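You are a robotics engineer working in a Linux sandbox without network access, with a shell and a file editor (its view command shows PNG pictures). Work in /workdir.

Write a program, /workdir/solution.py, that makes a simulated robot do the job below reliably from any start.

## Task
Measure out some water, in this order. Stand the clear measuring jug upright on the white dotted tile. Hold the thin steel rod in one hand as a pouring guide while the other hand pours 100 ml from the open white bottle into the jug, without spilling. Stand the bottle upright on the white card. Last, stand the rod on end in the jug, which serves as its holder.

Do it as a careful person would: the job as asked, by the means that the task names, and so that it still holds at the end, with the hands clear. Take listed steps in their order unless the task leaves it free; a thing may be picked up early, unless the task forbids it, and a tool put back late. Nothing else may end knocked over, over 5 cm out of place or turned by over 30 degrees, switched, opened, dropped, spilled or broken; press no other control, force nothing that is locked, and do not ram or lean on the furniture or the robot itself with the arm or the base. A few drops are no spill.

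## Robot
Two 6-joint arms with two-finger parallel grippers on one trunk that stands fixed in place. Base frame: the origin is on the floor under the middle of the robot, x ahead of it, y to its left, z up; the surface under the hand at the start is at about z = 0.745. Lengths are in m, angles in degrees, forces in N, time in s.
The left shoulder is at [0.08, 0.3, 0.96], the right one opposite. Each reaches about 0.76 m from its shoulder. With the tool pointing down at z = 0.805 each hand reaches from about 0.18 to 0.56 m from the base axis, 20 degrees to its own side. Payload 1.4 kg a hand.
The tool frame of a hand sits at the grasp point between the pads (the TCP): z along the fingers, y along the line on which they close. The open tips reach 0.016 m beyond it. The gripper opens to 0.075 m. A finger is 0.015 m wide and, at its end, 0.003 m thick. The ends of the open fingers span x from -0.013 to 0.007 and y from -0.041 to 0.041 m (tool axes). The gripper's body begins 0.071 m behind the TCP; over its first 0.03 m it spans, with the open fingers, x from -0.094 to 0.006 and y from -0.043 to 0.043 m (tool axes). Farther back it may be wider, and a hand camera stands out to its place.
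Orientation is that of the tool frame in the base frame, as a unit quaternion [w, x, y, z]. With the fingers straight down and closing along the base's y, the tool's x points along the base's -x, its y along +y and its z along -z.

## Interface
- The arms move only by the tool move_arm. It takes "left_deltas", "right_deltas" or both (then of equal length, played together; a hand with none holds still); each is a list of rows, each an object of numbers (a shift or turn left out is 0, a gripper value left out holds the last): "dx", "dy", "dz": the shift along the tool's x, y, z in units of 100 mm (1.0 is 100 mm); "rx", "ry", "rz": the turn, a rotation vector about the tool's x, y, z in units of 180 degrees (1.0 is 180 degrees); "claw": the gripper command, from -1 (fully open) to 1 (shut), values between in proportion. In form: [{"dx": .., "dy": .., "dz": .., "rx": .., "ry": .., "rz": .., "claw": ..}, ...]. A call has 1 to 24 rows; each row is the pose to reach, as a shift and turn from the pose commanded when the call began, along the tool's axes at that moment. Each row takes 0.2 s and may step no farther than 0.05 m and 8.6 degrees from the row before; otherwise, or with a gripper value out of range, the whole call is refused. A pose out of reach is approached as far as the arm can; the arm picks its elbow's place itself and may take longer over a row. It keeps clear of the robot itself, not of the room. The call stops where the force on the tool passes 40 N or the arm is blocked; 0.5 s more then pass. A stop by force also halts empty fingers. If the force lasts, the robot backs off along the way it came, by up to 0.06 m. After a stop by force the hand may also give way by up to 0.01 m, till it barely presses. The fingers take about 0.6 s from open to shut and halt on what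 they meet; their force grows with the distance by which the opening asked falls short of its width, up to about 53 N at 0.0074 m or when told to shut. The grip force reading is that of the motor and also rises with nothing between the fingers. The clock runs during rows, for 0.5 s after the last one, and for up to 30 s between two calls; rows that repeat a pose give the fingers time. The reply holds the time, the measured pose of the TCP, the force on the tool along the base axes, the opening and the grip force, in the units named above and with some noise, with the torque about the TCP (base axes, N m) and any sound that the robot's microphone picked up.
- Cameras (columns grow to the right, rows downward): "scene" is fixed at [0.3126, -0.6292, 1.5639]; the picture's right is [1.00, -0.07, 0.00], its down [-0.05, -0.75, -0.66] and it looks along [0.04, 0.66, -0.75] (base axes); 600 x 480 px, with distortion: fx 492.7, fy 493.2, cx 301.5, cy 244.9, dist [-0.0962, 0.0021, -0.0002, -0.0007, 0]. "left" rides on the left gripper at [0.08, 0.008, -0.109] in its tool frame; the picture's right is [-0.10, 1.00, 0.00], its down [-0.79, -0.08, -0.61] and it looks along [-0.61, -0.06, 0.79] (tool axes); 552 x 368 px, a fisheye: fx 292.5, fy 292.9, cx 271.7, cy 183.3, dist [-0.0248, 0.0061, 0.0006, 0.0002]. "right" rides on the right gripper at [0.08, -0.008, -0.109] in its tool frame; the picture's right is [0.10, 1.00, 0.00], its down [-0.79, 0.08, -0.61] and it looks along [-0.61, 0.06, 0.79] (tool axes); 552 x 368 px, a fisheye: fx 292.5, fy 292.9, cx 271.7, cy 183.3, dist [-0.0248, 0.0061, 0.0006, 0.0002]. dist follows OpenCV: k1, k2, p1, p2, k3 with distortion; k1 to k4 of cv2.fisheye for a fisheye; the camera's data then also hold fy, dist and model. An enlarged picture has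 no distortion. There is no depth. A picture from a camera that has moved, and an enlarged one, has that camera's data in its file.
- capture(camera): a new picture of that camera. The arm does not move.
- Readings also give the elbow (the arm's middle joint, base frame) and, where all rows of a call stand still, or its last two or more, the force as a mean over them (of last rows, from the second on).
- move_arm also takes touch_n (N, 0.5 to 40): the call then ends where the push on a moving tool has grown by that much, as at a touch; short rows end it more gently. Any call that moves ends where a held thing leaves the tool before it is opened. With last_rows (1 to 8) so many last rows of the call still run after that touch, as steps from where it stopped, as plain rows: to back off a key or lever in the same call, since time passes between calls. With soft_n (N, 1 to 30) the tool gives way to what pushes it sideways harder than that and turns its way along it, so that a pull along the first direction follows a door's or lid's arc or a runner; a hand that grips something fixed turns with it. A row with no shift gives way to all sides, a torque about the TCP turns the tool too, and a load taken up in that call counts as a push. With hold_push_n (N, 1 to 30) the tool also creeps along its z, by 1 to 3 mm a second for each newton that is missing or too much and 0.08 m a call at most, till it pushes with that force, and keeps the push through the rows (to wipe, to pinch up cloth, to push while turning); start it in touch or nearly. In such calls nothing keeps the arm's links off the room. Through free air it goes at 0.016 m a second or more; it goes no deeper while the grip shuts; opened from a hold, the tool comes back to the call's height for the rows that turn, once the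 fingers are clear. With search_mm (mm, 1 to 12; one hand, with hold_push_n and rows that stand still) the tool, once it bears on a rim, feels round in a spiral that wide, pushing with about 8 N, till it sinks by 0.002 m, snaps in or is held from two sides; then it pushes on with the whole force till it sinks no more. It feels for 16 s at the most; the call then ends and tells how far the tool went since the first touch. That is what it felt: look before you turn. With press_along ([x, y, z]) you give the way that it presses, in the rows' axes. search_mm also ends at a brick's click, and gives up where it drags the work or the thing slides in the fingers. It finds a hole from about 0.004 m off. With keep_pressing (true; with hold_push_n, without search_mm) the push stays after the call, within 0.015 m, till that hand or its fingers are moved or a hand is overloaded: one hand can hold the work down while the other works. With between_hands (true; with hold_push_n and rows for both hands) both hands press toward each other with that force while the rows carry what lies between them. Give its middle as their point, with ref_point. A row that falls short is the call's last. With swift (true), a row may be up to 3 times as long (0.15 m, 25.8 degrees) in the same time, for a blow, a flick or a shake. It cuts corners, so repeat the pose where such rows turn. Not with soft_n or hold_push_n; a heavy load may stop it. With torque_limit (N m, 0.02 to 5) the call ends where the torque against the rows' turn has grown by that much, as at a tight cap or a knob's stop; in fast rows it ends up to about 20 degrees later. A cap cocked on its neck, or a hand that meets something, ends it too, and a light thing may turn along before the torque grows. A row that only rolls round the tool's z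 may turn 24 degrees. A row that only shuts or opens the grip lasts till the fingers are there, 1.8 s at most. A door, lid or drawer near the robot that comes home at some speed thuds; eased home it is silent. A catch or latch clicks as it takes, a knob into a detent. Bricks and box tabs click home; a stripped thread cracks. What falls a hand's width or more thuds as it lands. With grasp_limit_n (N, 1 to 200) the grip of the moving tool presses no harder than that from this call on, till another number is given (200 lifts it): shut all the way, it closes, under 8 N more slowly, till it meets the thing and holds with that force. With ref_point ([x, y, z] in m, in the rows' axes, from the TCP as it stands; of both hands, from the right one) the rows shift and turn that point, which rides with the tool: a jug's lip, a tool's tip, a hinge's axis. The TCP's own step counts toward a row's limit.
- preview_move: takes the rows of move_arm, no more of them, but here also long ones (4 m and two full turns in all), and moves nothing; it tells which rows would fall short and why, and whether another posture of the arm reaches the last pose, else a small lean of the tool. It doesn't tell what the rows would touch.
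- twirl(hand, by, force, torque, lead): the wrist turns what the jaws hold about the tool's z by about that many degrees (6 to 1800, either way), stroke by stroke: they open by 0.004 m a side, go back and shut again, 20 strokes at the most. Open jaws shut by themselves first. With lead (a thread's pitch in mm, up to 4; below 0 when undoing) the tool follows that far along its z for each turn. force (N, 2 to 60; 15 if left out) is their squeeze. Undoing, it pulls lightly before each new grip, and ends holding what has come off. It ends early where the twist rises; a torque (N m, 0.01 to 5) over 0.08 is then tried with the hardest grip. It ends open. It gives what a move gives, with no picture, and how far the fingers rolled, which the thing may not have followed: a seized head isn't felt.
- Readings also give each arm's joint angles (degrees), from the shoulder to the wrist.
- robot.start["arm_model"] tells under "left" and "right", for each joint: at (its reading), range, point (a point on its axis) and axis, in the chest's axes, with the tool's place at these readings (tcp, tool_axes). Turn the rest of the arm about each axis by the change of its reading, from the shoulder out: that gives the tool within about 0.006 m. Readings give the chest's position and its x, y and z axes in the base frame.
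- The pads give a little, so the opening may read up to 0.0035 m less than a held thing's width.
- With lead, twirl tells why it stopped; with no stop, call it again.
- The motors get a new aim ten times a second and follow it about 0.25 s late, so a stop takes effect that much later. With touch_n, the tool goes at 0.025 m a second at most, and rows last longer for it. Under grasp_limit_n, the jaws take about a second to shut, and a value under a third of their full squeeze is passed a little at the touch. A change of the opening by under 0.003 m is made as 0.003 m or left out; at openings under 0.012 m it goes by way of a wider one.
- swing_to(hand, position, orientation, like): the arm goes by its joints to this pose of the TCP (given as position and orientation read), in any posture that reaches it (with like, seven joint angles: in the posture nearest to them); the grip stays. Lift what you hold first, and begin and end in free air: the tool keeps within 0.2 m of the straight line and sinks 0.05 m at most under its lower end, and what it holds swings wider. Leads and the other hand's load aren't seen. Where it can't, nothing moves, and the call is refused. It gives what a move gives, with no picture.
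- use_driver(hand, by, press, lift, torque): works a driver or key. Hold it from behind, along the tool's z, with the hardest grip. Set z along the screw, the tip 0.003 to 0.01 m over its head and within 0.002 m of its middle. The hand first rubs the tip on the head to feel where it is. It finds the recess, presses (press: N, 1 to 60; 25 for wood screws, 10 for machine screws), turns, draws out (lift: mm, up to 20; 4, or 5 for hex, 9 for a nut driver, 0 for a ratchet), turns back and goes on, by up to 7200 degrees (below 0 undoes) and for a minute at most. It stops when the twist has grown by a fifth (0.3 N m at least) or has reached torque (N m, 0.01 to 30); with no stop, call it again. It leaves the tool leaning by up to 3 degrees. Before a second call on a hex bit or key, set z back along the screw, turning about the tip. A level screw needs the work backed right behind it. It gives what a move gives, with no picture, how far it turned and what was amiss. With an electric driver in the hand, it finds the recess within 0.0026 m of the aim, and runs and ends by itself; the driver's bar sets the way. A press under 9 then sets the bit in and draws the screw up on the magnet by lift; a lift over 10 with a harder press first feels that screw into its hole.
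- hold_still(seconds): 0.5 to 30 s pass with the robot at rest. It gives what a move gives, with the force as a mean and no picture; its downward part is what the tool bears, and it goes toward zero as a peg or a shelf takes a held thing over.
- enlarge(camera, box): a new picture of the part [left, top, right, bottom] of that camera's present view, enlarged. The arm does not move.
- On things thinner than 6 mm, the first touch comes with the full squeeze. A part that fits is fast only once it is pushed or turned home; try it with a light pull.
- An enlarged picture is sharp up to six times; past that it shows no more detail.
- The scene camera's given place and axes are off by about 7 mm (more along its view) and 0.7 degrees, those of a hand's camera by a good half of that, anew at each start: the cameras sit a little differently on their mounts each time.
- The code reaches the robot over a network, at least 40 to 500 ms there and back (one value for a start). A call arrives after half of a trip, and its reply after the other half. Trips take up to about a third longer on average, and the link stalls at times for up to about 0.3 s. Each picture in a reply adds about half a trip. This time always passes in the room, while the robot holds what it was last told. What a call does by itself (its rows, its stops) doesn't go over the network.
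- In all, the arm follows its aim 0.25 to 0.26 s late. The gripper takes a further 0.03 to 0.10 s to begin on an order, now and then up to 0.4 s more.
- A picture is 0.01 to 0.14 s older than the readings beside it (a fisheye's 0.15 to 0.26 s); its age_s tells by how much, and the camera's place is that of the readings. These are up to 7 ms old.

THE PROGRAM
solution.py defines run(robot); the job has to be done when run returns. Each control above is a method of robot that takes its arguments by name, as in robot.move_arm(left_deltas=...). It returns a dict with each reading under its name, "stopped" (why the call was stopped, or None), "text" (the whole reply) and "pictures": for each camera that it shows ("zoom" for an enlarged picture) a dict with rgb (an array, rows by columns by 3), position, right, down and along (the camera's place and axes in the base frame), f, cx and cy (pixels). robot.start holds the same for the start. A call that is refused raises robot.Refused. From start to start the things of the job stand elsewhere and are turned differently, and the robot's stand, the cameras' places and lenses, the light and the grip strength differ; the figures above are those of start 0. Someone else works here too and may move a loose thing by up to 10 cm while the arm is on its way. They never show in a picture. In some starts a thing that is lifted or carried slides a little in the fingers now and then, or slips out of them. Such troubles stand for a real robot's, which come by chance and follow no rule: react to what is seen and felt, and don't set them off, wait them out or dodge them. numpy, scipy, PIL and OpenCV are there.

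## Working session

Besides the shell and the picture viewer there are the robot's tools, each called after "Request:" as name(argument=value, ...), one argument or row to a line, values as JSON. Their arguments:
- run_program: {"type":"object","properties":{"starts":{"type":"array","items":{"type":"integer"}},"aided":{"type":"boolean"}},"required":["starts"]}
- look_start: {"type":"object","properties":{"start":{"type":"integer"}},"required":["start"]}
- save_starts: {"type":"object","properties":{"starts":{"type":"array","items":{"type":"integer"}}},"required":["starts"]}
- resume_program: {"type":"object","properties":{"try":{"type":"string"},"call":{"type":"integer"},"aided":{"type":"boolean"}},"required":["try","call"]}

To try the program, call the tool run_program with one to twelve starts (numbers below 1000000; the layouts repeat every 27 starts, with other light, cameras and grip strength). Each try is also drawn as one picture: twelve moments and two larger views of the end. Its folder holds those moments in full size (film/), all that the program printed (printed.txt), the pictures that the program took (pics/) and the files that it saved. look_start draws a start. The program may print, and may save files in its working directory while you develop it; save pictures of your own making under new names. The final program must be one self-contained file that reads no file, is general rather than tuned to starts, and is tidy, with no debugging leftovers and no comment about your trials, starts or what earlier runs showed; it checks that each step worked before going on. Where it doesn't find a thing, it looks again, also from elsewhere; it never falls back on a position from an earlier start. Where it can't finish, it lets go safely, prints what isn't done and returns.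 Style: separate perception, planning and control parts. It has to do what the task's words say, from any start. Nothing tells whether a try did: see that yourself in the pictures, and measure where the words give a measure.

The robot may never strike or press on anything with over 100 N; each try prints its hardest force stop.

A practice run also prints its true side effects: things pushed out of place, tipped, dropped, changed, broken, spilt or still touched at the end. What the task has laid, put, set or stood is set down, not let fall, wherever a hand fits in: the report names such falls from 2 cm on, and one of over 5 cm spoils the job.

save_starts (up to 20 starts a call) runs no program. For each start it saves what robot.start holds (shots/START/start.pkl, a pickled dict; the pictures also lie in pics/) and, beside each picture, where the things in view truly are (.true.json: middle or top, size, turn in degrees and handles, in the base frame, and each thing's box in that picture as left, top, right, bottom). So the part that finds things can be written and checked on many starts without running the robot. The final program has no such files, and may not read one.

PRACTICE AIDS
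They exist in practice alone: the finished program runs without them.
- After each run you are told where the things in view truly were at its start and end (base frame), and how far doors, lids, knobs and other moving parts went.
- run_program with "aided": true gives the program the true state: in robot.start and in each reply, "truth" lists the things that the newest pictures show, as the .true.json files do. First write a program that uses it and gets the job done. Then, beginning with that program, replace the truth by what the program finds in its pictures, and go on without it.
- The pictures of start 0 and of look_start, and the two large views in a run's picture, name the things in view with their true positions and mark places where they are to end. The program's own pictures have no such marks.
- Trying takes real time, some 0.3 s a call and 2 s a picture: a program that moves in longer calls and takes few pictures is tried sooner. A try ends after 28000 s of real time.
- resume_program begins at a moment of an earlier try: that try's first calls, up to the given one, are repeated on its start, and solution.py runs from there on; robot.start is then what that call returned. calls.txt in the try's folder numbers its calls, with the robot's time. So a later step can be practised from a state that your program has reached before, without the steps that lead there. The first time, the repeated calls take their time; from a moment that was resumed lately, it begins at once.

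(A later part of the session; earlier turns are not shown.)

```bash
cd /workdir && for s in 232 235 205 209 222 231; do echo "== $s"; grep -E "^ *[0-9.]* *lip|lip " runs/039_start$s/log.txt | awk '{printf "%s | ", $0} END {print ""}' | cut -c1-900; done; cat exp/weigh.py; cat dev/rec.py
```

```text
== 232
[266 t469 v101]    lip [ 1.  -0.6  0.2] 1.2 | [274 t492 v103]    lip [-0.  -0.1  0.3] 0.4 | [282 t505 v104]    lip [ 0.1  0.1 -0.2] 0.3 | [289 t505 v111]    lip [0.  0.  0.1] 0.1 | [295 t519 v113]    lip [0.  0.3 0.2] 0.4 | [301 t530 v115]    lip [-0.2 -0.5 -0.2] 0.6 | [307 t540 v117]    lip [-0.1 -0.3 -0.2] 0.4 | [313 t550 v119]    lip [-0.   0.1  0. ] 0.1 | [319 t559 v121]    lip [-0.1 -0.3 -0.2] 0.3 | [325 t569 v123]    lip [-2.6  0.1 -3.1] 4.1 | [331 t579 v125]    lip [-2.7  0.2 -2.8] 3.9 | [337 t588 v127]    lip [-2.6  0.3 -2.9] 3.9 | [343 t598 v129]    lip [-2.7  0.5 -2.6] 3.7 | [349 t607 v131]    lip [-2.7  0.5 -2.5] 3.7 | [355 t617 v133]    lip [-2.7  0.4 -2.5] 3.7 | [361 t626 v135]    lip [-2.7  0.5 -2.3] 3.6 | [367 t636 v137]    lip [-2.7  0.7 -2.4] 3.7 | [373 t645 v139]    lip [-2.7  0.7 -2.3] 3.7 | [379 t655 v141]    lip [-2.7  0.6 -2.4] 3.7 | [385 t664 v143]    lip [-2.8  0.
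== 235
[200 t401 v87]    lip [ 1.5  0.6 -5.4] 5.6 | [210 t426 v89]    lip [ 2.2  0.2 -0. ] 2.2 | [218 t439 v90]    lip [-0.3  0.   1.6] 1.6 | [229 t449 v99]    lip [-0.   0.1  0.3] 0.3 | [235 t460 v101]    lip [-0.   0.2  0.1] 0.2 | [241 t472 v103]    lip [ 0.1 -1.3 -0.1] 1.3 | [247 t484 v105]    lip [-0.2 -0.   1.3] 1.3 | [253 t495 v107]    lip [-0.1 -0.   1.3] 1.3 | [259 t506 v109]    lip [-0.3 -0.1  1.6] 1.6 | [265 t517 v111]    lip [-0.1  0.6  1. ] 1.2 | [271 t528 v113]    lip [-0.   0.1  0.7] 0.7 | [277 t539 v115]    lip [0.  0.1 0.4] 0.4 | [283 t550 v117]    lip [0.1 0.2 0.2] 0.3 | [289 t560 v119]    lip [ 0.3  0.6 -0.4] 0.8 | [295 t571 v121]    lip [0.2 0.3 0. ] 0.3 | [301 t582 v123]    lip [ 2.5 -0.3 -4.2] 4.9 | [307 t593 v125]    lip [ 2.4 -0.3 -3.7] 4.5 | [313 t603 v127]    lip [ 4.2 -0.3 -6.4] 7.7 | [319 t614 v129]    lip [ 4.3 -0.4 -6.6] 7.9 | [325 t624 v131]    lip [ 4.2 -0.4 -6.3]
== 205
[269 t581 v111]    lip [-0.5  0.1 -1. ] 1.1 | [276 t601 v113]    lip [-0.   0.1  0.3] 0.3 | [285 t617 v114]    lip [-0.1 -0.   0.1] 0.2 | [292 t617 v121]    lip [ 0.1 -0.2 -0.1] 0.3 | [298 t635 v123]    lip [ 0.  -0.1 -0.1] 0.1 | [304 t648 v125]    lip [ 0.1 -0.3 -0.2] 0.4 | [310 t660 v127]    lip [ 0.  -0.1 -0.1] 0.1 | [316 t672 v129]    lip [ 0.  -0.1 -0. ] 0.1 | [322 t683 v131]    lip [ 0.  -0.1  0.1] 0.1 | [328 t695 v133]    lip [ 0.  -0.   0.1] 0.1 | [334 t707 v135]    lip [-0.  -0.   0.1] 0.1 | [340 t718 v137]    lip [-0.  -0.1  0.1] 0.1 | [346 t729 v139]    lip [-0.  -0.   0.1] 0.1 | [352 t741 v141]    lip [ 0.1 -0.3 -0.1] 0.3 | [358 t752 v143]    lip [ 0.  -0.2 -0. ] 0.2 | [364 t763 v145]    lip [ 0.  -0.4  0.1] 0.4 | [370 t774 v147]    lip [ 0.1 -0.3 -0.1] 0.3 | [376 t786 v149]    lip [ 0.1 -0.3 -0.2] 0.4 | [382 t797 v151]    lip [ 0.  -0.2  0.1] 0.3 | [388 t809 v153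]    lip [ 0
== 209
[266 t481 v110]    lip [-0.1  0.4 -4. ] 4.1 | [274 t502 v112]    lip [ 1.   1.3 -1.5] 2.3 | [285 t518 v113]    lip [-0.4 -1.7  0.9] 2.0 | [292 t518 v120]    lip [-0.4 -0.3  1. ] 1.1 | [298 t533 v122]    lip [-0.1 -0.3  0.1] 0.3 | [304 t544 v124]    lip [-0.1 -0.3  0.4] 0.5 | [310 t554 v126]    lip [-0.2 -0.4  0.7] 0.8 | [316 t564 v128]    lip [-0.1 -0.3  0.3] 0.4 | [322 t574 v130]    lip [-0.1 -0.4  0.4] 0.6 | [328 t584 v132]    lip [-0.1 -0.4  0.4] 0.6 | [334 t594 v134]    lip [-0.  -0.1  0.2] 0.3 | [340 t603 v136]    lip [ 0.  -0.2  0.1] 0.2 | [346 t613 v138]    lip [-0.2 -0.4  0.7] 0.8 | [352 t623 v140]    lip [-0.2 -0.2  0.5] 0.6 | [358 t633 v142]    lip [-0.3 -0.4  1. ] 1.1 | [364 t642 v144]    lip [-0.4 -0.6  1.1] 1.3 | [370 t652 v146]    lip [ 0.1  0.  -0.2] 0.2 | [376 t662 v148]    lip [-0.4 -0.4  1.3] 1.4 | [382 t671 v150]    lip [-0.3 -0.6  0.9] 1.1 | [388 t681 v152]    lip [ 0
== 222
[291 t475 v122]    lip [ 0.4 -1.9 -2.8] 3.4 | [304 t497 v126]    lip [-0.1  0.5  0.7] 0.9 | [315 t514 v127]    lip [ 0.2  0.3 -0.9] 0.9 | [322 t514 v134]    lip [ 0.   0.  -0.1] 0.1 | [328 t530 v136]    lip [ 1.8  1.1 -3.3] 3.9 | [334 t541 v138]    lip [ 1.9  1.  -3.1] 3.8 | [340 t551 v140]    lip [ 2.   0.7 -3.8] 4.4 | [346 t561 v142]    lip [ 2.1  1.1 -4. ] 4.7 | [352 t571 v144]    lip [ 1.9  1.  -2.8] 3.6 | [358 t581 v146]    lip [ 1.9  1.  -2.9] 3.6 | [364 t590 v148]    lip [ 1.8  1.  -2.8] 3.5 | [370 t600 v150]    lip [ 1.9  1.  -3.1] 3.7 | [376 t610 v152]    lip [ 1.8  1.  -2.9] 3.5 | [382 t619 v154]    lip [ 1.9  0.9 -3.3] 3.9 | [388 t629 v156]    lip [ 2.   1.  -3.4] 4.1 | [394 t639 v158]    lip [ 1.8  1.1 -2.7] 3.4 | [400 t649 v160]    lip [ 1.8  1.  -2.7] 3.4 | [406 t658 v162]    lip [ 1.9  1.  -3.1] 3.8 | [428 t692 v172]    lip [ 2.   1.  -3.1] 3.8 |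 [450 t727 v182]    lip [ 2
== 231
[263 t466 v104]    lip [ 2.   0.6 -1.4] 2.5 | [270 t489 v106]    lip [ 0.9  0.6 -2.9] 3.1 | [280 t504 v107]    lip [-0.3 -0.5  1.5] 1.7 | [287 t504 v114]    lip [-0.   0.2  0. ] 0.2 | [293 t518 v116]    lip [0.  0.2 0.2] 0.3 | [299 t529 v118]    lip [ 0.2  0.  -0.2] 0.3 | [305 t540 v120]    lip [ 0.3 -0.5 -0.7] 0.9 | [311 t550 v122]    lip [ 0.  -0.6  0.2] 0.6 | [317 t560 v124]    lip [ 0.3 -0.7 -0.6] 1.0 | [323 t570 v126]    lip [ 0.3  0.3 -0.1] 0.4 | [329 t580 v128]    lip [ 0.3 -0.2 -0.2] 0.4 | [335 t590 v130]    lip [ 0.3 -0.  -0.1] 0.3 | [341 t600 v132]    lip [0.1 0.2 0.8] 0.8 | [347 t610 v134]    lip [0.2 0.  0.1] 0.3 | [353 t620 v136]    lip [ 0.4  0.  -0.3] 0.5 | [359 t630 v138]    lip [-0.1 -0.3  1.4] 1.4 | [381 t664 v148]    lip [ 0.1 -0.2  1.2] 1.3 | [391 t680 v152]    lip [0.1 0.  0.8] 0.8 | [401 t696 v156]    lip [ 0.1 -0.2  1.1] 1.1 | [411 t712 v160]    lip [ 0.4 -0.2  0.4
# ---- dev: emptying the jug at the end to learn the true amount
_fin=Job.finish
def _finish(self):
    _fin(self)
    print('TRUTH AT END',[(t['name'],t['centre'],t['yaw'],t['tilt']) for t in self.link.call('capture',camera='scene').get('truth',[])])
    self.scene.poses.pop('rod',None);_p('weigh')
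    for _ in range(3):
        try:
            arm=next((a for a in self.arms if a.held),None)
            if arm is None:
                arm,grasp=self.plan_jug();self.take(arm,'jug',self.scene['jug']@grasp);self.lift(arm)
            sp=self.airspace(arm);J=RANDOM.uniform(JOINT_LOW+.1,JOINT_HIGH-.1,(60000,6));T=arm.model.tool(J)
            J=J[(tilt_of(T@arm.in_hand)>rad(115))&(T[:,0,3]>self.scene.bench_edge+.05)&(T[:,2,3]<1.1)];J=J[sp.clearance(J)>.03]
            for j in J[np.argsort(norm(J-arm.joints))][:10]:
                r=sp.route(arm.joints,j,.02)
                if r: arm.travel(r);self.link.wait(12);print('emptied',np.degrees(tilt_of(arm.pose@arm.in_hand)));return
        except Trouble as t: print('weigh',t)
Job.finish=_finish


# ---- dev recorder
import pickle as _pickle, time as _time, os as _os, traceback as _tb
np.set_printoptions(precision=4,suppress=True,linewidth=170)
_REC={'views':[],'calls':0,'truth':None,'tag':'','t':0,'off':np.zeros(3)}
_N=dict(jug='measuring jug',tile='calibration tile',bottle='water bottle',card='index card',rod='extension bar',cap='bottle cap')
_call=Link.call
def _rec_call(self,name,**a):
    _REC['calls']+=1
    try: r=_call(self,name,**a)
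    except Trouble as e:
        j=_REC.get('job');_p('  [stop]',e,j and [(np.degrees(a.joints).round().tolist(),a.held) for a in j.arms],j and Space(j.left.model,j.left.balls(),[j.body(j.right)]).clearance(j.left.joints).round(3));raise
    _REC['t']=r.get('time',_REC.get('t'))
    if r.get('truth'):
        _REC['truth']={**(_REC['truth'] or {}),**{t['name']:dict(t,call=_REC['calls']) for t in r['truth']}}
    if 'sound' in r['text'] or 'hear' in r['text']: _p('  [sound]',_REC['calls'],[l for l in r['text'].split('\n') if 'sound' in l or 'hear' in l])
    return r
Link.call=_rec_call
_vinit=View.__init__
def _rec_view(self,picture,model,gap):
    _vinit(self,picture,model,gap)
    p={k:v for k,v in picture.items() if k!='rgb'};p['png']=cv2.imencode('.png',picture['rgb'])[1];j=_REC.get('job')
    self.index=len(_REC['views'])
    _REC['views'].append(dict(picture=p,hand=model.name,gap=gap,errors=model.errors.copy(),mount=model.read_mount,truth=_REC['truth'],call=_REC['calls'],tag=_REC['tag'],t=_REC.get('t'),
        scene=j and dict(j.scene.poses),edge=j and j.scene.bench_edge,held=j and {a.name:(a.held,a.in_hand,a.pose) for a in j.arms}))
View.__init__=_rec_view
def _vs(name,pose):
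    "believed middle minus truth (mm), after the gauge offset"
    t=(_REC['truth'] or {}).get(_N[name])
    if not t: return ''
    m=middle_of(name,pose)+(pose[:3,0]*.0143 if name=='jug' else 0)
    yaw=np.degrees(math.atan2(pose[1,2],pose[0,2]) if name=='rod' else yaw_of(pose))
    return f"err {((m-_REC['off']-t['centre'])*1e3).round(0)} yaw {yaw:.0f}/{t['yaw']:.0f} tilt {np.degrees(tilt_of(pose)):.1f}/{t['tilt']}"+('' if t.get('call')==_REC['calls'] else ' (old)')
def _wrap(owner,n,after=None):
    f=getattr(owner,n) if not isinstance(owner,dict) else owner[n]
    def g(*a,**k):
        r=f(*a,**k);after(r,*a);return r
    setattr(owner,n,g) if not isinstance(owner,dict) else owner.__setitem__(n,g)
_LOG=[];_print=print
def _p(*a): _LOG.append(' '.join(map(str,(f"[{_REC['calls']} t{_REC['t']:.0f} v{len(_REC['views'])-1}]",*a))))
def print(*a): _print(*a);_p(*a)
_G=globals()
_wrap(_G,'find',lambda r,n,v,s:_p('find',n,len(v),f'{r[1]:.2f}',_vs(n,r[0])))
_wrap(_G,'jug_turn',lambda r,*a:_p('  turn',_vs('jug',r)))
_wrap(_G,'find_in_hand',lambda r,n,v,tool,g:_p('in hand',n,f'{r[1]:.2f}','change',(difference(r[0],g)[1]*1e3).round(1),np.degrees(difference(r[0],g)[0]).round(1),_vs(n,tool@r[0])))
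_wrap(_G,'calibrate',lambda r,m,s:_p('calibrate',len(s),r[1].max().round(1),np.median(r[1]).round(1)))
def _tile(r,*a):
    if _REC['truth'] and not _REC['off'].any(): _REC['off']=np.r_[r[:2,3]-_REC['truth'][_N['tile']]['centre'][:2],0]
    _p('tile',_REC['off'].round(4),_vs('tile',r))
_wrap(_G,'tile_from_dots',_tile)
_wrap(Arm,'grip',lambda r,a,*k:_p('grip',a.name,k,a.gap,a.reading('grip_force'),a.reading('wrist_force')))
_wrap(WaterGauge,'__init__',lambda r,g,*a:_p('gauge usable',g.usable.sum()))
_wrap(WaterGauge,'level',lambda r,g,rd,pat:r is not None and _p('level',f"tilt {np.degrees(tilt_of(_REC['job'].right.aim@_REC['job'].right.in_hand)):.1f}",f'{jug_volume(r):.1f} ml',[f'{jug_volume(d):.1f}/{s*1e3:.3f}' for d,s in rd]))
_wrap(_G,'find_rod_in_jug',lambda r,v,j:_p('rod in jug',f'{r[1]:.2f}',_vs('rod',r[0])))
_wrap(_G,'still_there',lambda r,n,v,s:_p('still there',n,r))
_wrap(_G,'plan_rod_shift',lambda r,*a:_p('rod shift',r is not None))
_wrap(_G,'plan_rod_rest',lambda r,s,j,ih:_p('rod rest',r and np.degrees(tilt_of(np.array(r)@ih)).round()))
_wrap(Job,'choose_pour',lambda r,j:_p('pour',f'bearing {np.degrees(r[0].bearing):.0f} back {r[0].back} slant {np.degrees(tilt_of(r[1]@j.left.in_hand)):.0f}','bottle',np.degrees(tilt_of(j.right.in_hand)).round(),j.right.pose[2,0].round(1)))
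for _n in ('get_bearings','stand_jug','take_rod','take_bottle','line_up','dose','stand_bottle','stand_rod'): _wrap(Job,_n,lambda r,j,*a,n=_n:_p('== done',n))
_settle=Arm.settle
def _rsettle(self,*a):
    w=self.aim;e=lambda:(difference(self.pose,w)[1]*1e3).round().astype(int).tolist();b=e();_settle(self,*a)
    if self.held and max(map(abs,b))>5: _p('  settle',self.name,self.held,b,e())
Arm.settle=_rsettle
_ginit=Cell.__init__
def _init(self,robot): _ginit(self,robot);_REC['job']=self
Cell.__init__=_init
_run=run
def run(robot):
    t=_time.time()
    if robot.start.get('truth'): _REC['truth']={x['name']:x for x in robot.start['truth']}
    try: _run(robot)
    except Exception: print(_tb.format_exc())
    finally:
        open('log.txt','w').write('\n'.join(_LOG)+'\n');_pickle.dump(_REC['views'],open('views.pkl','wb'));print('real time',round(_time.time()-t),'cpu',round(_time.process_time()),'calls',_REC['calls'],'pictures',len(_REC['views']),'MB',__import__('resource').getrusage(0).ru_maxrss//1024)
_sroute=Space.route
def _rroute(self,a,b,m):
    r=_sroute(self,a,b,m)
    if not r: _p('  no route',self.model.name,len(self.hand),len(self.obstacles),m,self.clearance([a,b]).round(3))
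    return r
Space.route=_rroute
_agrip=Arm.grip
def _rgrip(self,*a):
    if a==(0,) and self.held=='rod' and self.gap<.013: _p('  before firm grip',self.gap,self.reading('grip_force'))
    _agrip(self,*a)
Arm.grip=_rgrip
_wrap(_G,'find_in_hand',lambda r,n,v,tool,g:n=='bottle' and _p('   lip',((apply(r[0],BOTTLE_HEIGHT*UP)-apply(g,BOTTLE_HEIGHT*UP))*1e3).round(1),f'{norm(apply(r[0],BOTTLE_HEIGHT*UP)-apply(g,BOTTLE_HEIGHT*UP))*1e3:.1f}'))
```

```bash
cd /workdir && cat src/38_water.py; grep -nE "level|depth|Trouble|lip|tip" runs/039_start235/log.txt | cut -c1-200 | head -100
```

```text
# ======================================================================================
# Perception: the water
# ======================================================================================

WATER_INDEX = 1.333
BORDER_STEP, PATCH_STEP, PATCH_REACH = 0.00015, 0.0004, 0.004
PATCH = sheet(np.eye(4), PATCH_REACH, PATCH_STEP)
CREEP_SIZES = [0.003] * 3 + [0.00016, 0.00016, 0.0002]  # turns and shifts that the arm's readings may miss


def jug_volume(depth):
    """Millilitres that the jug holds at this depth."""
    return 1e6 * math.pi * depth * (0.0481 + 0.0355 * depth) ** 2


def seen_through_water(points, eye, depth):
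    """Where on their own level the points seem to lie when a sheet of water covers them."""
    out, height = points[..., :2] - eye[:2], eye[2] - points[..., 2:]
    slope = norm(out)[..., None] / height
    for _ in range(3):
        stretch = height / (height - depth + depth / np.sqrt(WATER_INDEX ** 2 + (WATER_INDEX ** 2 - 1) * slope ** 2))
        slope = stretch * norm(out)[..., None] / height
    return np.concatenate([eye[:2] + stretch * out, points[..., 2:]], -1)


def creep_modes(points, eye):
    """How points seem to move on their own level as the camera turns about each axis, and shifts along each."""
    rays = (points - eye)[..., None, :]
    moves = np.concatenate(np.broadcast_arrays(np.cross(np.eye(3), rays), np.eye(3)), -2)
    return np.swapaxes(moves - rays * moves[..., 2:] / rays[..., 2:], -1, -2)


def robust_solution(rows, seen, doubts, guess, leeway):
    """Solve doubtful linear equations, some of them quite wrong, for values near a guess. Also returns the misfits."""
    rest = 0.0
    for _ in range(8):
        weight = 1 / np.hypot(doubts, 0.7 * rest)
        weighted = np.vstack([rows * weight[:, None], np.diag(1 / leeway)])
        values = np.linalg.lstsq(weighted, np.r_[seen * weight, guess / leeway], rcond=None)[0]
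        rest = seen - rows @ values
    return values, rest


def tile_border():
    """Points round short pieces of the tile's border, as (piece, across, along, xyz), and which way each faces."""
    side, place = grid(rad([0, 90, 180, 270]), np.arange(-0.045, 0.046, 0.005))
    across, along = np.meshgrid(np.arange(-12, 13) * BORDER_STEP, np.arange(-16, 17, 2) * BORDER_STEP, indexing="ij")
    outward = heading(side)[:, None, None]
    points = (TILE_HALF + across[..., None]) * outward
    return TILE_MIDDLE + points + (place[:, None, None] + along)[..., None] * np.cross(UP, outward), heading(side)


def border_shifts(now, first):
    """How far outward the pieces of the border have moved between two pictures of them, and how doubtful that is."""
    now, first = now.mean(2), first.mean(2)
    slope = np.gradient((now + first) / 2, BORDER_STEP, axis=1)
    terms = np.stack(np.broadcast_arrays(-slope, first, 1.0, np.arange(first.shape[1])), -1)
    solver = np.linalg.pinv(terms)
    values = solver @ (now - first)[..., None]
    rest = now - first - (terms @ values)[..., 0]
    return values[:, 0, 0], np.hypot(2.5 * np.hypot(rest.std(1), 0.1) * norm(solver[:, 0]), 1e-5)


def patch_shifts(now, first):
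    """Two directions for each patch, how far its pattern has moved along them, and how doubtful that is."""
    ramps = (PATCH + UP).reshape(-1, 3)

    def pattern(pictures):
        """Light and its two slopes, less what a change of shade could bring."""
        layers = np.stack([pictures, *np.gradient(pictures, PATCH_STEP, axis=(2, 1))], -1).reshape(-1, len(ramps), 3)
        return layers - ramps @ (np.linalg.pinv(ramps) @ layers)

    now, first = pattern(now), pattern(first)
    first *= (norm(now[..., 0]) / (norm(first[..., 0]) + 1e-6))[:, None, None]
    slopes, change = (now + first)[..., 1:] / 2, (first - now)[..., :1]
    power, ways = np.linalg.eigh(np.swapaxes(slopes, 1, 2) @ slopes)
    shared = ((now[..., 1:] @ ways) * (first[..., 1:] @ ways)).sum(1)
    clear = shared > 0.6 * power + 1e-6
    shared = np.where(clear, shared, np.inf)
    shifts = (change * (slopes @ ways)).sum(1) / shared
    noise = np.hypot((change - slopes @ ways @ shifts[..., None]).std(1), 0.1)
    doubts = np.where(clear, np.hypot(3 * noise * np.sqrt(np.abs(power)) / shared, 1.5e-5), np.inf)
    return np.swapaxes(ways, 1, 2), shifts, doubts


def from_jug_axis(points, eye, jug, heights):
    """How far from the jug's axis the lines of sight to the points pass at these heights, along the last axis."""
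    rays = ((eye - points) / (eye - points)[..., 2:])[..., None, :]
    passing = points[..., None, :] + rays * (np.asarray(heights) - points[..., 2:])[..., None]
    return norm((passing - jug[:3, 3])[..., :2])


def open_patches(scene, eye):
    """Points in small squares of the bench and the tile that are seen past the jug, in the frame of the dots."""
    places = sheet(scene["tile"], 0.13, 2 * PATCH_REACH).reshape(-1, 3)
    places = scene.ground(places[scene.on_bench(places)])
    heights = np.linspace(0, JUG_HEIGHT, 8)
    beside = (from_jug_axis(places, eye, scene["jug"], TILE_TOP + heights) > jug_radius(heights) + 0.008).all(1)
    fittings = placed(scene["jug"], JUG_FITTINGS)
    beside &= (norm(np.cross(fittings[:, :3] - eye, unit(places - eye)[:, None])) > fittings[:, 3] + 0.005).all(1)
    return apply(inverse(scene.dots()), places[beside])[:, None, None] + PATCH


class WaterGauge:
    """Tells the water's depth from how it displaces the tile's dots.

    The tile's dry corners and the specks on the bench show how the camera creeps meanwhile. Points are given in the
    frame of the dots.
    """

    def __init__(self, views, scene, depth):
        """The views are taken from one place, and show the jug with this depth of water."""
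        view = views[0]
        self.dots, self.bias, self.creep = scene.dots(), np.zeros_like(TILE_DOTS), np.zeros(6)
        self.depth, self.first_depth, self.zero = depth, depth, 0.0
        eye, jug = apply(inverse(self.dots), view.eye), inverse(self.dots) @ scene["jug"]

        def in_view(points):
            return view.usable(self.pixels(view, points, 0.0))

        self.usable = (from_jug_axis(TILE_DOTS, eye, jug, [0, 0.02]).max(-1) < 0.0425) & in_view(TILE_DOTS)
        self.register(view)
        border, outward = tile_border()
        dry = ((from_jug_axis(border, eye, jug, [0, 0.02]).min(-1) > JUG_FOOT + 0.003) & in_view(border)).all((1, 2))
        self.border, self.outward = border[dry], outward[dry]
        patches = open_patches(scene, view.eye)
        self.patches = patches[in_view(patches).all((1, 2))]
        self.first_marks = self.dry_marks(view)
        readings = [reading[0] for reading in map(self.measure, views[1:]) if reading]
        self.zero = np.mean(readings) - depth if readings else 0.0

    def register(self, view):
        """Fit the pose of the dots to this picture and note where each lies, so that the camera's errors drop out."""
        shifts = sheet(np.eye(4), 0.009, 0.0005).reshape(-1, 3)
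        spots = TILE_DOTS[:, None] + np.vstack([np.zeros(3), ring(np.zeros(3), 2 * DOT_RADIUS, 8)])
        light = np.log(sample(grey(view), self.pixels(view, shifts[:, None, None] + spots, self.depth)) + 10)
        dark = np.clip(light[..., 1:].min(-1) - light[..., 0], 0, 0.2).sum(1) / 0.2
        first = self.dots = self.dots @ shift(shifts[(dark - norm(shifts) / 0.004).argmax()])

        def misfits(values, points, pixels):
            self.dots = first @ twist(0.02 * values[:3], 0.005 * values[3:])
            return np.r_[(self.pixels(view, points, self.depth) - pixels).ravel() / 0.15, values]

        for _ in range(4):
            offsets, contrast = self.dot_offsets(view, self.depth)
            good = self.usable & (contrast > 0.1)
            seen = TILE_DOTS[good], self.pixels(view, (TILE_DOTS + offsets)[good], self.depth)
            misfits(least_squares(misfits, np.zeros(6), loss="soft_l1", args=seen).x, *seen)
        for _ in range(3):
            offsets, contrast = self.dot_offsets(view, self.depth)
            self.bias = self.bias + offsets
        self.usable &= (contrast > 0.1) & (norm(offsets) < 0.0001) & (norm(self.bias) < 0.001)

    def apparent(self, view, points, depth):
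        """Where in the frame of the dots its points seem to lie."""
        eye = apply(inverse(self.dots), view.eye)
        return seen_through_water(points + creep_modes(points, eye) @ self.creep, eye, depth)

    def pixels(self, view, points, depth):
        return view.project(apply(self.dots, self.apparent(view, points, depth)))

    def dot_offsets(self, view, depth):
        return dot_offsets(grey(view), lambda points: self.pixels(view, points + self.bias[:, None], depth))

    def dry_marks(self, view):
        light = blur(grey(view), 0.9)
        return [sample(light, self.pixels(view, points, 0.0)) for points in (self.border, self.patches)]

    def creep_equations(self, view, eye):
        """What the dry marks tell of the creep that is not yet accounted for: rows, shifts and doubts."""
        border, patches = zip(self.dry_marks(view), self.first_marks)
        ways, *of_patches = patch_shifts(*patches)
        rows = [self.outward[:, None] @ creep_modes(self.border.mean((1, 2)), eye),
                ways @ creep_modes(self.patches.mean((1, 2)), eye)[:, :2]]
        shifts, doubts = (np.append(*both) for both in zip(border_shifts(*border), of_patches))
        return np.vstack([part.reshape(-1, 6) for part in rows]), shifts, doubts

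    def measure(self, view):
        """The depth, and how far the dots stray from it, which tells of ripples; None if they do not show."""
        depth, eye = self.depth, apply(inverse(self.dots), view.eye)
        for _ in range(6):
            offsets, contrast = self.dot_offsets(view, depth)
            good = self.usable & (contrast > 0.1)
            if good.sum() < 8:
                return None
            rising = self.apparent(view, TILE_DOTS, depth + 0.001) - self.apparent(view, TILE_DOTS, depth)
            dot_rows = np.dstack([rising / 0.001, creep_modes(TILE_DOTS, eye)])[good, :2].reshape(-1, 7)
            rows, shifts, doubts = self.creep_equations(view, eye)
            values, rest = robust_solution(np.vstack([dot_rows, np.c_[0 * shifts, rows]]),
                                           np.r_[offsets[good, :2].ravel(), shifts],
                                           np.r_[np.full(len(dot_rows), 2e-5), doubts],
                                           np.r_[0, -self.creep], np.r_[1, CREEP_SIZES])
            depth, self.creep = float(np.clip(depth + values[0], -0.003, 0.05)), self.creep + values[1:]
        self.depth = depth
        return depth - self.zero, np.median(norm(rest[:len(dot_rows)].reshape(-1, 2)))

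    def level(self, readings, patient):
        """The depth that these readings agree on; None if it is worth waiting for the water to calm down."""
        depths, strays = np.array(readings[-3 if patient else -6:]).T
        calm = strays < 0.00004
        unchanged = calm.all() and abs(depths[-1] - self.first_depth) < 0.001
        steady = calm.sum() == 3 and np.ptp(depths) < 0.0005
        return float(np.median(depths)) if unchanged or steady or not patient else None


45:[200 t401 v87]    lip [ 1.5  0.6 -5.4] 5.6
51:[210 t426 v89]    lip [ 2.2  0.2 -0. ] 2.2
54:[218 t439 v90]    lip [-0.3  0.   1.6] 1.6
57:[229 t449 v99]    lip [-0.   0.1  0.3] 0.3
58:[234 t460 v100] level tilt 47.0 -0.3 ml ['-0.3/0.019']
60:[235 t460 v101]    lip [-0.   0.2  0.1] 0.2
61:[240 t472 v102] level tilt 58.8 1.2 ml ['1.2/0.021']
63:[241 t472 v103]    lip [ 0.1 -1.3 -0.1] 1.3
64:[246 t484 v104] level tilt 63.9 1.6 ml ['1.6/0.028']
66:[247 t484 v105]    lip [-0.2 -0.   1.3] 1.3
67:[252 t495 v106] level tilt 67.2 0.9 ml ['0.9/0.022']
69:[253 t495 v107]    lip [-0.1 -0.   1.3] 1.3
70:[258 t506 v108] level tilt 69.7 1.0 ml ['1.0/0.023']
72:[259 t506 v109]    lip [-0.3 -0.1  1.6] 1.6
73:[264 t517 v110] level tilt 71.6 0.9 ml ['0.9/0.029']
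75:[265 t517 v111]    lip [-0.1  0.6  1. ] 1.2
76:[270 t528 v112] level tilt 73.1 2.4 ml ['2.4/0.023']
78:[271 t528 v113]    lip [-0.   0.1  0.7] 0.7
79:[276 t539 v114] level tilt 74.3 2.7 ml ['2.7/0.020']
81:[277 t539 v115]    lip [0.  0.1 0.4] 0.4
82:[282 t550 v116] level tilt 75.5 3.8 ml ['3.8/0.027']
84:[283 t550 v117]    lip [0.1 0.2 0.2] 0.3
85:[288 t560 v118] level tilt 76.6 4.5 ml ['4.5/0.026']
87:[289 t560 v119]    lip [ 0.3  0.6 -0.4] 0.8
88:[294 t571 v120] level tilt 77.7 3.0 ml ['3.0/0.021']
90:[295 t571 v121]    lip [0.2 0.3 0. ] 0.3
91:[300 t582 v122] level tilt 78.8 3.1 ml ['3.1/0.022']
93:[301 t582 v123]    lip [ 2.5 -0.3 -4.2] 4.9
94:[306 t593 v124] level tilt 79.8 2.0 ml ['2.0/0.021']
96:[307 t593 v125]    lip [ 2.4 -0.3 -3.7] 4.5
97:[312 t603 v126] level tilt 80.9 2.9 ml ['2.9/0.024']
99:[313 t603 v127]    lip [ 4.2 -0.3 -6.4] 7.7
100:[318 t614 v128] level tilt 81.9 3.0 ml ['3.0/0.025']
102:[319 t614 v129]    lip [ 4.3 -0.4 -6.6] 7.9
103:[324 t624 v130] level tilt 83.0 3.3 ml ['3.3/0.022']
105:[325 t624 v131]    lip [ 4.2 -0.4 -6.3] 7.6
106:[330 t635 v132] level tilt 84.0 3.3 ml ['3.3/0.024']
108:[331 t635 v133]    lip [ 4.2 -0.4 -6.2] 7.5
109:[336 t646 v134] level tilt 85.1 4.6 ml ['4.6/0.022']
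111:[337 t646 v135]    lip [ 4.2 -0.4 -6.3] 7.6
112:[342 t656 v136] level tilt 86.1 3.3 ml ['3.3/0.023']
114:[343 t656 v137]    lip [ 7.1  0.7 -9.7] 12.1
116:[344 t656 v138]    lip [ 7.1  0.5 -9.9] 12.2
117:[347 t668 v138] Trouble in pouring the water along the rod: the bottle has slid in the fingers.
122:[350 t671 v139]    lip [10.2  0.6 -7.8] 12.9
125:[362 t697 v139] Trouble in pouring the water along the rod: there is no way to pour.
137:[389 t764 v149]    lip [ 2.2 -1.1 -4.9] 5.5
143:[395 t780 v151]    lip [ 1.2  1.  -3.2] 3.5
146:[403 t794 v152]    lip [ 0.1 -0.1  0.9] 1.0
149:[410 t794 v159]    lip [ 0.2 -0.5 -0.5] 0.7
150:[415 t811 v160] level tilt 80.1 6.0 ml ['6.0/0.026']
152:[416 t811 v161]    lip [ 0.2 -0.3 -0.8] 0.9
153:[421 t822 v162] level tilt 81.2 5.8 ml ['5.8/0.025']
155:[422 t822 v163]    lip [ 0.1 -0.3 -0.4] 0.6
156:[427 t832 v164] level tilt 82.2 5.6 ml ['5.6/0.021']
158:[428 t832 v165]    lip [ 0.2 -0.3 -0.7] 0.8
159:[445 t864 v172] level tilt 83.3 6.6 ml ['6.1/0.064', '7.1/0.041', '6.8/0.030', '6.3/0.063', '6.6/0.031', '6.9/0.032', '5.5/0.023']
161:[446 t864 v173]    lip [ 0.5  0.1 -1.8] 1.8
162:[455 t881 v176] level tilt 84.3 21.9 ml ['23.7/0.037', '21.9/0.032', '21.7/0.033']
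164:[456 t881 v177]    lip [ 1.5 -2.1 -6.3] 6.8
165:[465 t899 v180] level tilt 85.4 34.7 ml ['34.7/0.027', '34.7/0.033', '33.9/0.033']
167:[466 t899 v181]    lip [ 1.7 -2.  -6.9] 7.4
168:[477 t920 v185] level tilt 86.4 55.6 ml ['54.7/0.041', '54.1/0.034', '55.8/0.030', '55.6/0.028']
170:[478 t920 v186]    lip [ 1.5 -2.  -6.1] 6.6
171:[493 t948 v192] level tilt 87.5 71.8 ml ['72.0/0.030', '72.3/0.028', '72.2/0.046', '71.8/0.038', '72.6/0.036', '71.4/0.037']
173:[494 t948 v193]    lip [ 1.5 -2.  -6.3] 6.7
174:[514 t983 v202] level tilt 88.5 78.0 ml ['76.6/0.024', '77.8/0.040', '77.4/0.041', '74.7/0.037', '77.6/0.039', '77.8/0.048', '78.8/0.042', '79.0/0.035', '78.2/0.032']
176:[515 t983 v203]    lip [ 1.4 -1.9 -6.4] 6.8
177:[523 t998 v206] level tilt 88.8 81.4 ml ['81.4/0.039', '81.4/0.030', '80.2/0.038']
179:[524 t998 v207]    lip [ 1.4 -2.  -6.2] 6.7
180:[534 t1015 v211] level tilt 89.0 85.1 ml ['85.5/0.044', '85.1/0.033', '84.9/0.034', '87.1/0.039']
182:[535 t1015 v212]    lip [ 0.3  0.  -1. ] 1.0
183:[555 t1050 v221] level tilt 89.2 89.2 ml ['89.4/0.041', '90.0/0.039', '89.5/0.030', '89.3/0.040', '88.8/0.040', '89.9/0.032', '88.6/0.039', '89.9/0.043', '89.0/0.040']
185:[556 t1050 v222]    lip [ 1.3 -1.8 -6.2] 6.6
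186:[566 t1067 v226] level tilt 89.4 89.7 ml ['90.7/0.042', '89.7/0.031', '89.7/0.038', '89.9/0.039']
188:[567 t1067 v227]    lip [ 1.3 -1.9 -6.3] 6.7
189:[579 t1088 v232] level tilt 89.6 93.4 ml ['92.5/0.044', '93.1/0.042', '93.4/0.036', '94.4/0.034', '93.4/0.031']
191:[580 t1088 v233]    lip [ 1.3 -1.8 -6.1] 6.5
192:[588 t1103 v236] level tilt 89.8 95.4 ml ['95.4/0.033', '95.7/0.032', '95.1/0.035']
194:[589 t1103 v237]    lip [ 1.3 -1.9 -6.3] 6.8
195:[609 t1138 v246] level tilt 89.9 97.5 ml ['97.0/0.036', '98.1/0.042', '96.4/0.046', '96.8/0.027', '96.3/0.039', '98.0/0.041', '97.3/0.048', '97.7/0.034', '97.9/0.048']
197:[610 t1138 v247]    lip [ 1.5 -1.8 -7. ] 7.4
198:[628 t1169 v255] level tilt 90.1 98.7 ml ['97.7/0.046', '98.0/0.042', '97.7/0.043', '99.2/0.038', '98.3/0.043', '98.0/0.030', '98.7/0.037', '98.7/0.032']
202:[636 t1187 v256]    lip [ 2.7  0.6 -8.2] 8.6
```

```bash
cd /workdir && sed -n 40,58p runs/039_start235/log.txt | cut -c1-220; echo ...; sed -n 89,150p runs/039_start235/log.txt | grep -v "   lip" | cut -c1-220; cat dev/lib.py; grep -h "gauge usable" runs/039_*/log.txt
```

```text
[193 t391 v86] find bottle 1 0.51 err [ 3. -0.  0.] yaw -0/-98 tilt 0.0/0
[193 t391 v86] still there bottle True
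[196 t397 v86] grip right (0,) 0.0651 60.0 [-1.8, 0.7, 1.5]
[199 t401 v86]   settle right bottle [-7, -3, -11] [1, 1, 1]
[200 t401 v87] in hand bottle 0.38 change [-2.2 -0.3  4. ] [ 0.1 -3.1 -0.3] err [3. 1. 1.] yaw 0/-98 tilt 3.2/0
[200 t401 v87]    lip [ 1.5  0.6 -5.4] 5.6
[200 t401 v87] == done take_bottle
[200 t401 v87] pour bearing 130 back -0.012 slant 42 bottle 113.0 -0.9
[202 t412 v88] find jug 1 0.29 err [-1. -4.  1.] yaw -16/-16 tilt 0.0/0
[202 t412 v88] still there jug True
[210 t426 v89] in hand bottle 0.35 change [ 2.3  0.5 -0.2] [-0.   0.1  0.1] err [ 0. -0.  1.] yaw 129/8 tilt 0.8/2
[210 t426 v89]    lip [ 2.2  0.2 -0. ] 2.2
[214 t432 v89] == done line_up
[218 t439 v90] in hand bottle 0.40 change [ 1.  -0.5 -1.4] [ 0.1  1.  -0.2] err [ 1. -0.  2.] yaw 130/18 tilt 50.7/51
[218 t439 v90]    lip [-0.3  0.   1.6] 1.6
[224 t439 v96] gauge usable 30
[229 t449 v99] in hand bottle 0.40 change [ 0.2  0.  -0.3] [ 0.   0.2 -0. ] err [ 1. -0.  2.] yaw 130/18 tilt 50.9/51
[229 t449 v99]    lip [-0.   0.1  0.3] 0.3
[234 t460 v100] level tilt 47.0 -0.3 ml ['-0.3/0.019']
...
[295 t571 v121] in hand bottle 0.36 change [-0.1 -0.4  0.7] [ 0.1 -0.2 -0.2] err [ 2. -2.  2.] yaw 128/32 tilt 77.3/78
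[300 t582 v122] level tilt 78.8 3.1 ml ['3.1/0.022']
[301 t582 v123] in hand bottle 0.35 change [-1.6 -0.4  5.2] [-0.  -3.1 -0. ] err [ 2. -1.  2.] yaw 130/34 tilt 76.2/76
[306 t593 v124] level tilt 79.8 2.0 ml ['2.0/0.021']
[307 t593 v125] in hand bottle 0.36 change [-1.5 -0.4  5.2] [-0. -3. -0.] err [ 2. -1.  2.] yaw 129/34 tilt 77.3/78
[312 t603 v126] level tilt 80.9 2.9 ml ['2.9/0.024']
[313 t603 v127] in hand bottle 0.37 change [-2.9 -0.4  9. ] [-0.  -5.2 -0. ] err [ 2. -1.  1.] yaw 130/36 tilt 76.8/77
[318 t614 v128] level tilt 81.9 3.0 ml ['3.0/0.025']
[319 t614 v129] in hand bottle 0.36 change [-3.  -0.4  9.1] [-0.  -5.3  0. ] err [ 2. -1.  2.] yaw 130/36 tilt 77.8/78
[324 t624 v130] level tilt 83.0 3.3 ml ['3.3/0.022']
[325 t624 v131] in hand bottle 0.36 change [-2.8 -0.3  9. ] [-0.  -5.1  0. ] err [ 2. -1.  2.] yaw 130/37 tilt 79.0/79
[330 t635 v132] level tilt 84.0 3.3 ml ['3.3/0.024']
[331 t635 v133] in hand bottle 0.36 change [-2.7 -0.3  8.8] [-0.  -5.1  0. ] err [ 2. -2.  2.] yaw 130/38 tilt 80.1/80
[336 t646 v134] level tilt 85.1 4.6 ml ['4.6/0.022']
[337 t646 v135] in hand bottle 0.37 change [-2.7 -0.3  8.8] [-0.  -5.1  0. ] err [ 2. -2.  2.] yaw 127/38 tilt 80.9/81
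[342 t656 v136] level tilt 86.1 3.3 ml ['3.3/0.023']
[343 t656 v137] in hand bottle 0.35 change [-5.3 -0.7 15.2] [ 0.1 -8.5 -0.4] err [ 3. -2.  0.] yaw 130/40 tilt 79.8/79
[344 t656 v138] in hand bottle 0.34 change [-5.4 -0.6 15.3] [ 0.1 -8.6 -0.3] err [ 3. -2.  0.] yaw 130/40 tilt 79.7/79
[347 t668 v138] Trouble in pouring the water along the rod: the bottle has slid in the fingers.
[347 t668 v138]   before firm grip 0.01 60.5
[348 t670 v138] grip left (0,) 0.01 59.4 [-0.6, -2.0, -3.6]
[349 t671 v138] grip right (0,) 0.0651 59.2 [0.2, 0.3, 0.0]
[350 t671 v139] in hand bottle 0.36 change [-2.3 -0.  17.6] [ 0.  -8.6 -0.2] err [ 2. -1. -0.] yaw 129/8 tilt 7.8/9
[352 t681 v139]   settle right bottle [7, -3, -2] [3, 0, 1]
[361 t695 v139] grip right (0.075,) 0.0751 0.0 [-2.4, 0.3, 2.1]
[362 t697 v139] Trouble in pouring the water along the rod: there is no way to pour.
[362 t697 v139]   before firm grip 0.01 60.4
[363 t698 v139] grip left (0,) 0.01 60.2 [0.4, -1.1, -2.3]
[370 t709 v143] find card 4 0.81 err [4. 2. 1.] yaw 4/3 tilt 0.0/0
[376 t718 v147] find bottle 4 0.70 err [4. 0. 0.] yaw 128/8 tilt 0.0/0
[377 t742 v147] grip right (0.075,) 0.0751 0.0 [-1.4, -0.1, 1.1]
[377 t742 v147]   no route right 33 11 0.035 [0.031 0.014]
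[380 t751 v148] find bottle 1 0.57 err [4. 1. 0.] yaw 0/8 tilt 0.0/0
[380 t751 v148] still there bottle True
[384 t758 v148] grip right (0,) 0.067 60.0 [-0.6, -0.4, 2.8]
[388 t764 v148]   settle right bottle [-7, 0, -12] [-1, 0, 0]
[389 t764 v149] in hand bottle 0.38 change [0.1 1.  0.7] [-0.2 -1.8  0.6] err [ 3. -1.  1.] yaw 128/8 tilt 1.9/1
[389 t764 v149] == done take_bottle
[389 t764 v149] pour bearing 130 back -0.012 slant 42 bottle 112.0 -0.9
[391 t774 v150] find jug 1 0.28 err [-1.  1.  1.] yaw -16/-15 tilt 0.0/0
[391 t774 v150] still there jug True
[395 t780 v151] in hand bottle 0.30 change [ 0.  -0.9 -0.4] [ 0.2 -0.9 -0.5] err [ 1. -0.  2.] yaw 129/56 tilt 1.5/2
[399 t787 v151] == done line_up
[403 t794 v152] in hand bottle 0.35 change [ 1.  -0.4 -1.3] [ 0.   0.7 -0.1] err [ 2. -0.  2.] yaw 130/50 tilt 50.5/51
[409 t794 v158] gauge usable 31
[410 t794 v159] in hand bottle 0.35 change [-0.1  0.1  0.1] [-0.1 -0.2  0.2] err [ 2. -0.  2.] yaw 130/50 tilt 50.2/51
[415 t811 v160] level tilt 80.1 6.0 ml ['6.0/0.026']
import glob,pickle,sys,os
for _f in sorted(glob.glob('/workdir/src/[0-6]*.py')): exec(compile(open(_f).read(),_f,'exec'))
from common import tile as montage
np.set_printoptions(precision=4,suppress=True,linewidth=170)
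def load(run,final=True):
    d=glob.glob(f'/workdir/runs/{run}*')[0] if not run.startswith('/') else run
    L=pickle.load(open(d+'/views.pkl','rb'));last={r['hand']:r['errors'] for r in L};out=[]
    for r in L:
        m=ArmModel(r['hand'],r['mount']);m.set_errors(last[r['hand']] if final else r['errors'])
        p=dict(r['picture']);p['rgb']=cv2.imdecode(p['png'],1);v=View(p,m,r['gap']);v.tag=r['tag'];v.truth=r['truth'];v.call=r['call'];v.index=len(out);out.append(v)
    return out
def bgr(v,mask=False):
    im=v.rgb[:,:,::-1].copy()
    if mask:
        cv2.drawContours(im,cv2.findContours(v.free,1,1)[0],-1,(255,0,255),1)
    cv2.putText(im,str(v.index),(4,14),0,.5,(0,255,255));return im
def dots(im,v,pts,col=(0,0,255),s=1):
    for u in v.project(np.reshape(pts,(-1,3))):
        if np.isfinite(u).all() and np.abs(u).max()<5000: cv2.circle(im,tuple(((u+.5)*s*16-8).astype(int)),8,col,-1,cv2.LINE_AA,4)
    return im

def true_pose(T,name):
    n=dict(jug='measuring jug',tile='calibration tile',bottle='water bottle',card='index card',rod='extension bar',cap='bottle cap')[name];t=T[n]
    z=dict(tile=TILE_TOP,card=CARD_TOP,rod=BENCH+.008,cap=BENCH).get(name,t['foot_top_z'][0])
    P=shift([*t['centre'][:2],z])@turn(Z,rad(t['yaw']))
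    return P@shift([-.0143,0,0]) if name=='jug' else P
def loadcal(run):
    """views recalibrated with the present code, gauge shifted onto the truth"""
    d=glob.glob(f'/workdir/runs/{run}*')[0] if not run.startswith('/') else run
    V=load(d,False);M={}
    for v in V: v.model=M.setdefault(v.model.name,v.model)
    T={}
    for v in V[::-1]: T.update(v.truth or {})
    f=d+'/recal.pkl'
    if not os.path.exists(f):
        for m in M.values(): m.set_errors(np.zeros(18))
        S=[];c=true_pose(T,'tile')[:3,3]
        for v in V:
            if v.tag=='cal' and v.fisheye is None:
                v.locate();P=find_dots(v,c)
                if P is not None: S.append((v,P))
        P,mis=calibrate(list(M.values()),S)
        if mis.max()>2.5:
            S.pop(mis.argmax());P,mis=calibrate(list(M.values()),S)
        off=min([apply(P,s*TILE_MIDDLE)-c for s in (1,-1)],key=lambda o:-1) if math.cos(yaw_of(P)-yaw_of(true_pose(T,'tile')))>0 else apply(P,-TILE_MIDDLE)-c
        print('gauge',off.round(4),mis.max().round(1))
        for m in M.values(): m.errors[3:6]-=off
        pickle.dump({h:m.errors for h,m in M.items()},open(f,'wb'))
    for h,e in pickle.load(open(f,'rb')).items(): M[h].set_errors(e)
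    for v in V: v.locate()
    return V,T
def heat(a,lo=None,hi=None):
    lo=np.nanmin(a) if lo is None else lo;hi=np.nanmax(a) if hi is None else hi
    return cv2.applyColorMap(np.clip(np.nan_to_num((a-lo)/(hi-lo))*255,0,255).astype(np.uint8),cv2.COLORMAP_INFERNO)
def true_pose(T,name):
    n=dict(jug='measuring jug',tile='calibration tile',bottle='water bottle',card='index card',rod='extension bar',cap='bottle cap')[name];t=T[n]
    if name=='rod': return lying_rod(t['centre'],rad(t['yaw']))
    z=dict(tile=TILE_TOP,card=CARD_TOP,cap=BENCH).get(name,t['foot_top_z'][0])
    P=shift([*t['centre'][:2],z])@turn(Z,rad(t['yaw']))
    return P@shift([-.0143,0,0]) if name=='jug' else P
def err(a,b):
    s,w=difference(a,b);return f'{(w*1e3).round(1)} {np.degrees(norm(s)):.1f}deg'
[291 t617 v120] gauge usable 27
[291 t518 v119] gauge usable 24
[321 t514 v133] gauge usable 29
[286 t504 v113] gauge usable 33
[288 t505 v110] gauge usable 28
[224 t439 v96] gauge usable 30
[409 t794 v158] gauge usable 31
```

```bash
cd /workdir && for s in 232 205 209 222 231; do echo "== $s"; grep -E "level" runs/039_start$s/log.txt | awk '{printf "%s ", $7} END {print ""}'; grep -E "lip " runs/039_start$s/log.txt | awk '{printf "%s ", $NF} END {print ""}'; done
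```

```text
== 232
0.4 -0.9 -0.5 -0.9 -1.3 -0.7 -1.9 -1.6 -0.8 -1.7 -0.8 -1.8 -1.9 -2.0 -2.0 -1.5 -1.6 -3.2 -0.9 -1.8 13.1 30.7 50.7 68.0 73.9 79.8 86.6 90.2 95.3 98.2 
1.2 0.4 0.3 0.1 0.4 0.6 0.4 0.1 0.3 4.1 3.9 3.9 3.7 3.7 3.7 3.6 3.7 3.7 3.7 3.7 7.5 7.5 7.6 7.6 7.8 7.7 7.6 7.7 7.6 7.6 7.6 7.6 7.6 10.8 
== 205
-1.5 -0.6 -0.8 -0.9 -2.5 -3.0 -2.4 -1.8 -1.1 -2.0 -2.2 -2.7 -2.0 -2.3 -2.0 -1.9 13.2 21.7 39.3 52.0 69.3 75.6 80.8 86.5 88.1 92.2 93.9 94.9 96.2 98.7 
1.1 0.3 0.2 0.3 0.1 0.4 0.1 0.1 0.1 0.1 0.1 0.1 0.1 0.3 0.2 0.4 0.3 0.4 0.3 0.4 0.3 0.5 0.3 0.4 0.4 0.3 0.7 0.5 0.6 0.5 0.6 0.6 0.6 10.5 
== 209
-0.6 -1.4 -1.6 -3.0 -1.7 -0.6 -1.3 -1.3 -2.3 -2.4 -1.1 -1.2 -0.8 -1.3 -1.2 -0.9 4.4 20.0 38.8 57.3 73.1 79.1 84.6 87.7 91.0 92.7 95.0 96.7 99.2 
4.1 2.3 2.0 1.1 0.3 0.5 0.8 0.4 0.6 0.6 0.3 0.2 0.8 0.6 1.1 1.3 0.2 1.4 1.1 0.4 0.4 0.6 0.4 1.6 1.3 1.2 1.3 1.5 1.4 1.6 2.0 1.4 0.8 
== 222
-0.2 -0.9 -0.4 -2.3 -1.7 -2.8 -2.5 -2.3 -3.1 -1.4 -1.3 -2.4 -2.8 -1.9 -2.7 6.5 22.8 41.7 63.4 70.7 79.9 86.5 93.7 97.6 100.0 
3.4 0.9 0.9 0.1 3.9 3.8 4.4 4.7 3.6 3.6 3.5 3.7 3.5 3.9 4.1 3.4 3.4 3.8 3.8 4.1 3.6 3.5 3.4 3.6 3.7 3.4 3.6 3.6 5.3 
== 231
0.2 -0.2 -0.4 0.4 -0.4 -0.6 -0.5 0.2 -0.6 -0.4 -0.3 -0.3 0.4 22.1 40.0 60.8 68.6 74.8 83.0 89.1 92.9 97.0 98.3 
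2.5 3.1 1.7 0.2 0.3 0.3 0.9 0.6 1.0 0.4 0.4 0.3 0.8 0.3 0.5 1.4 1.3 0.8 1.1 0.6 0.7 1.1 1.2 0.9 0.9 0.6 0.8 
```

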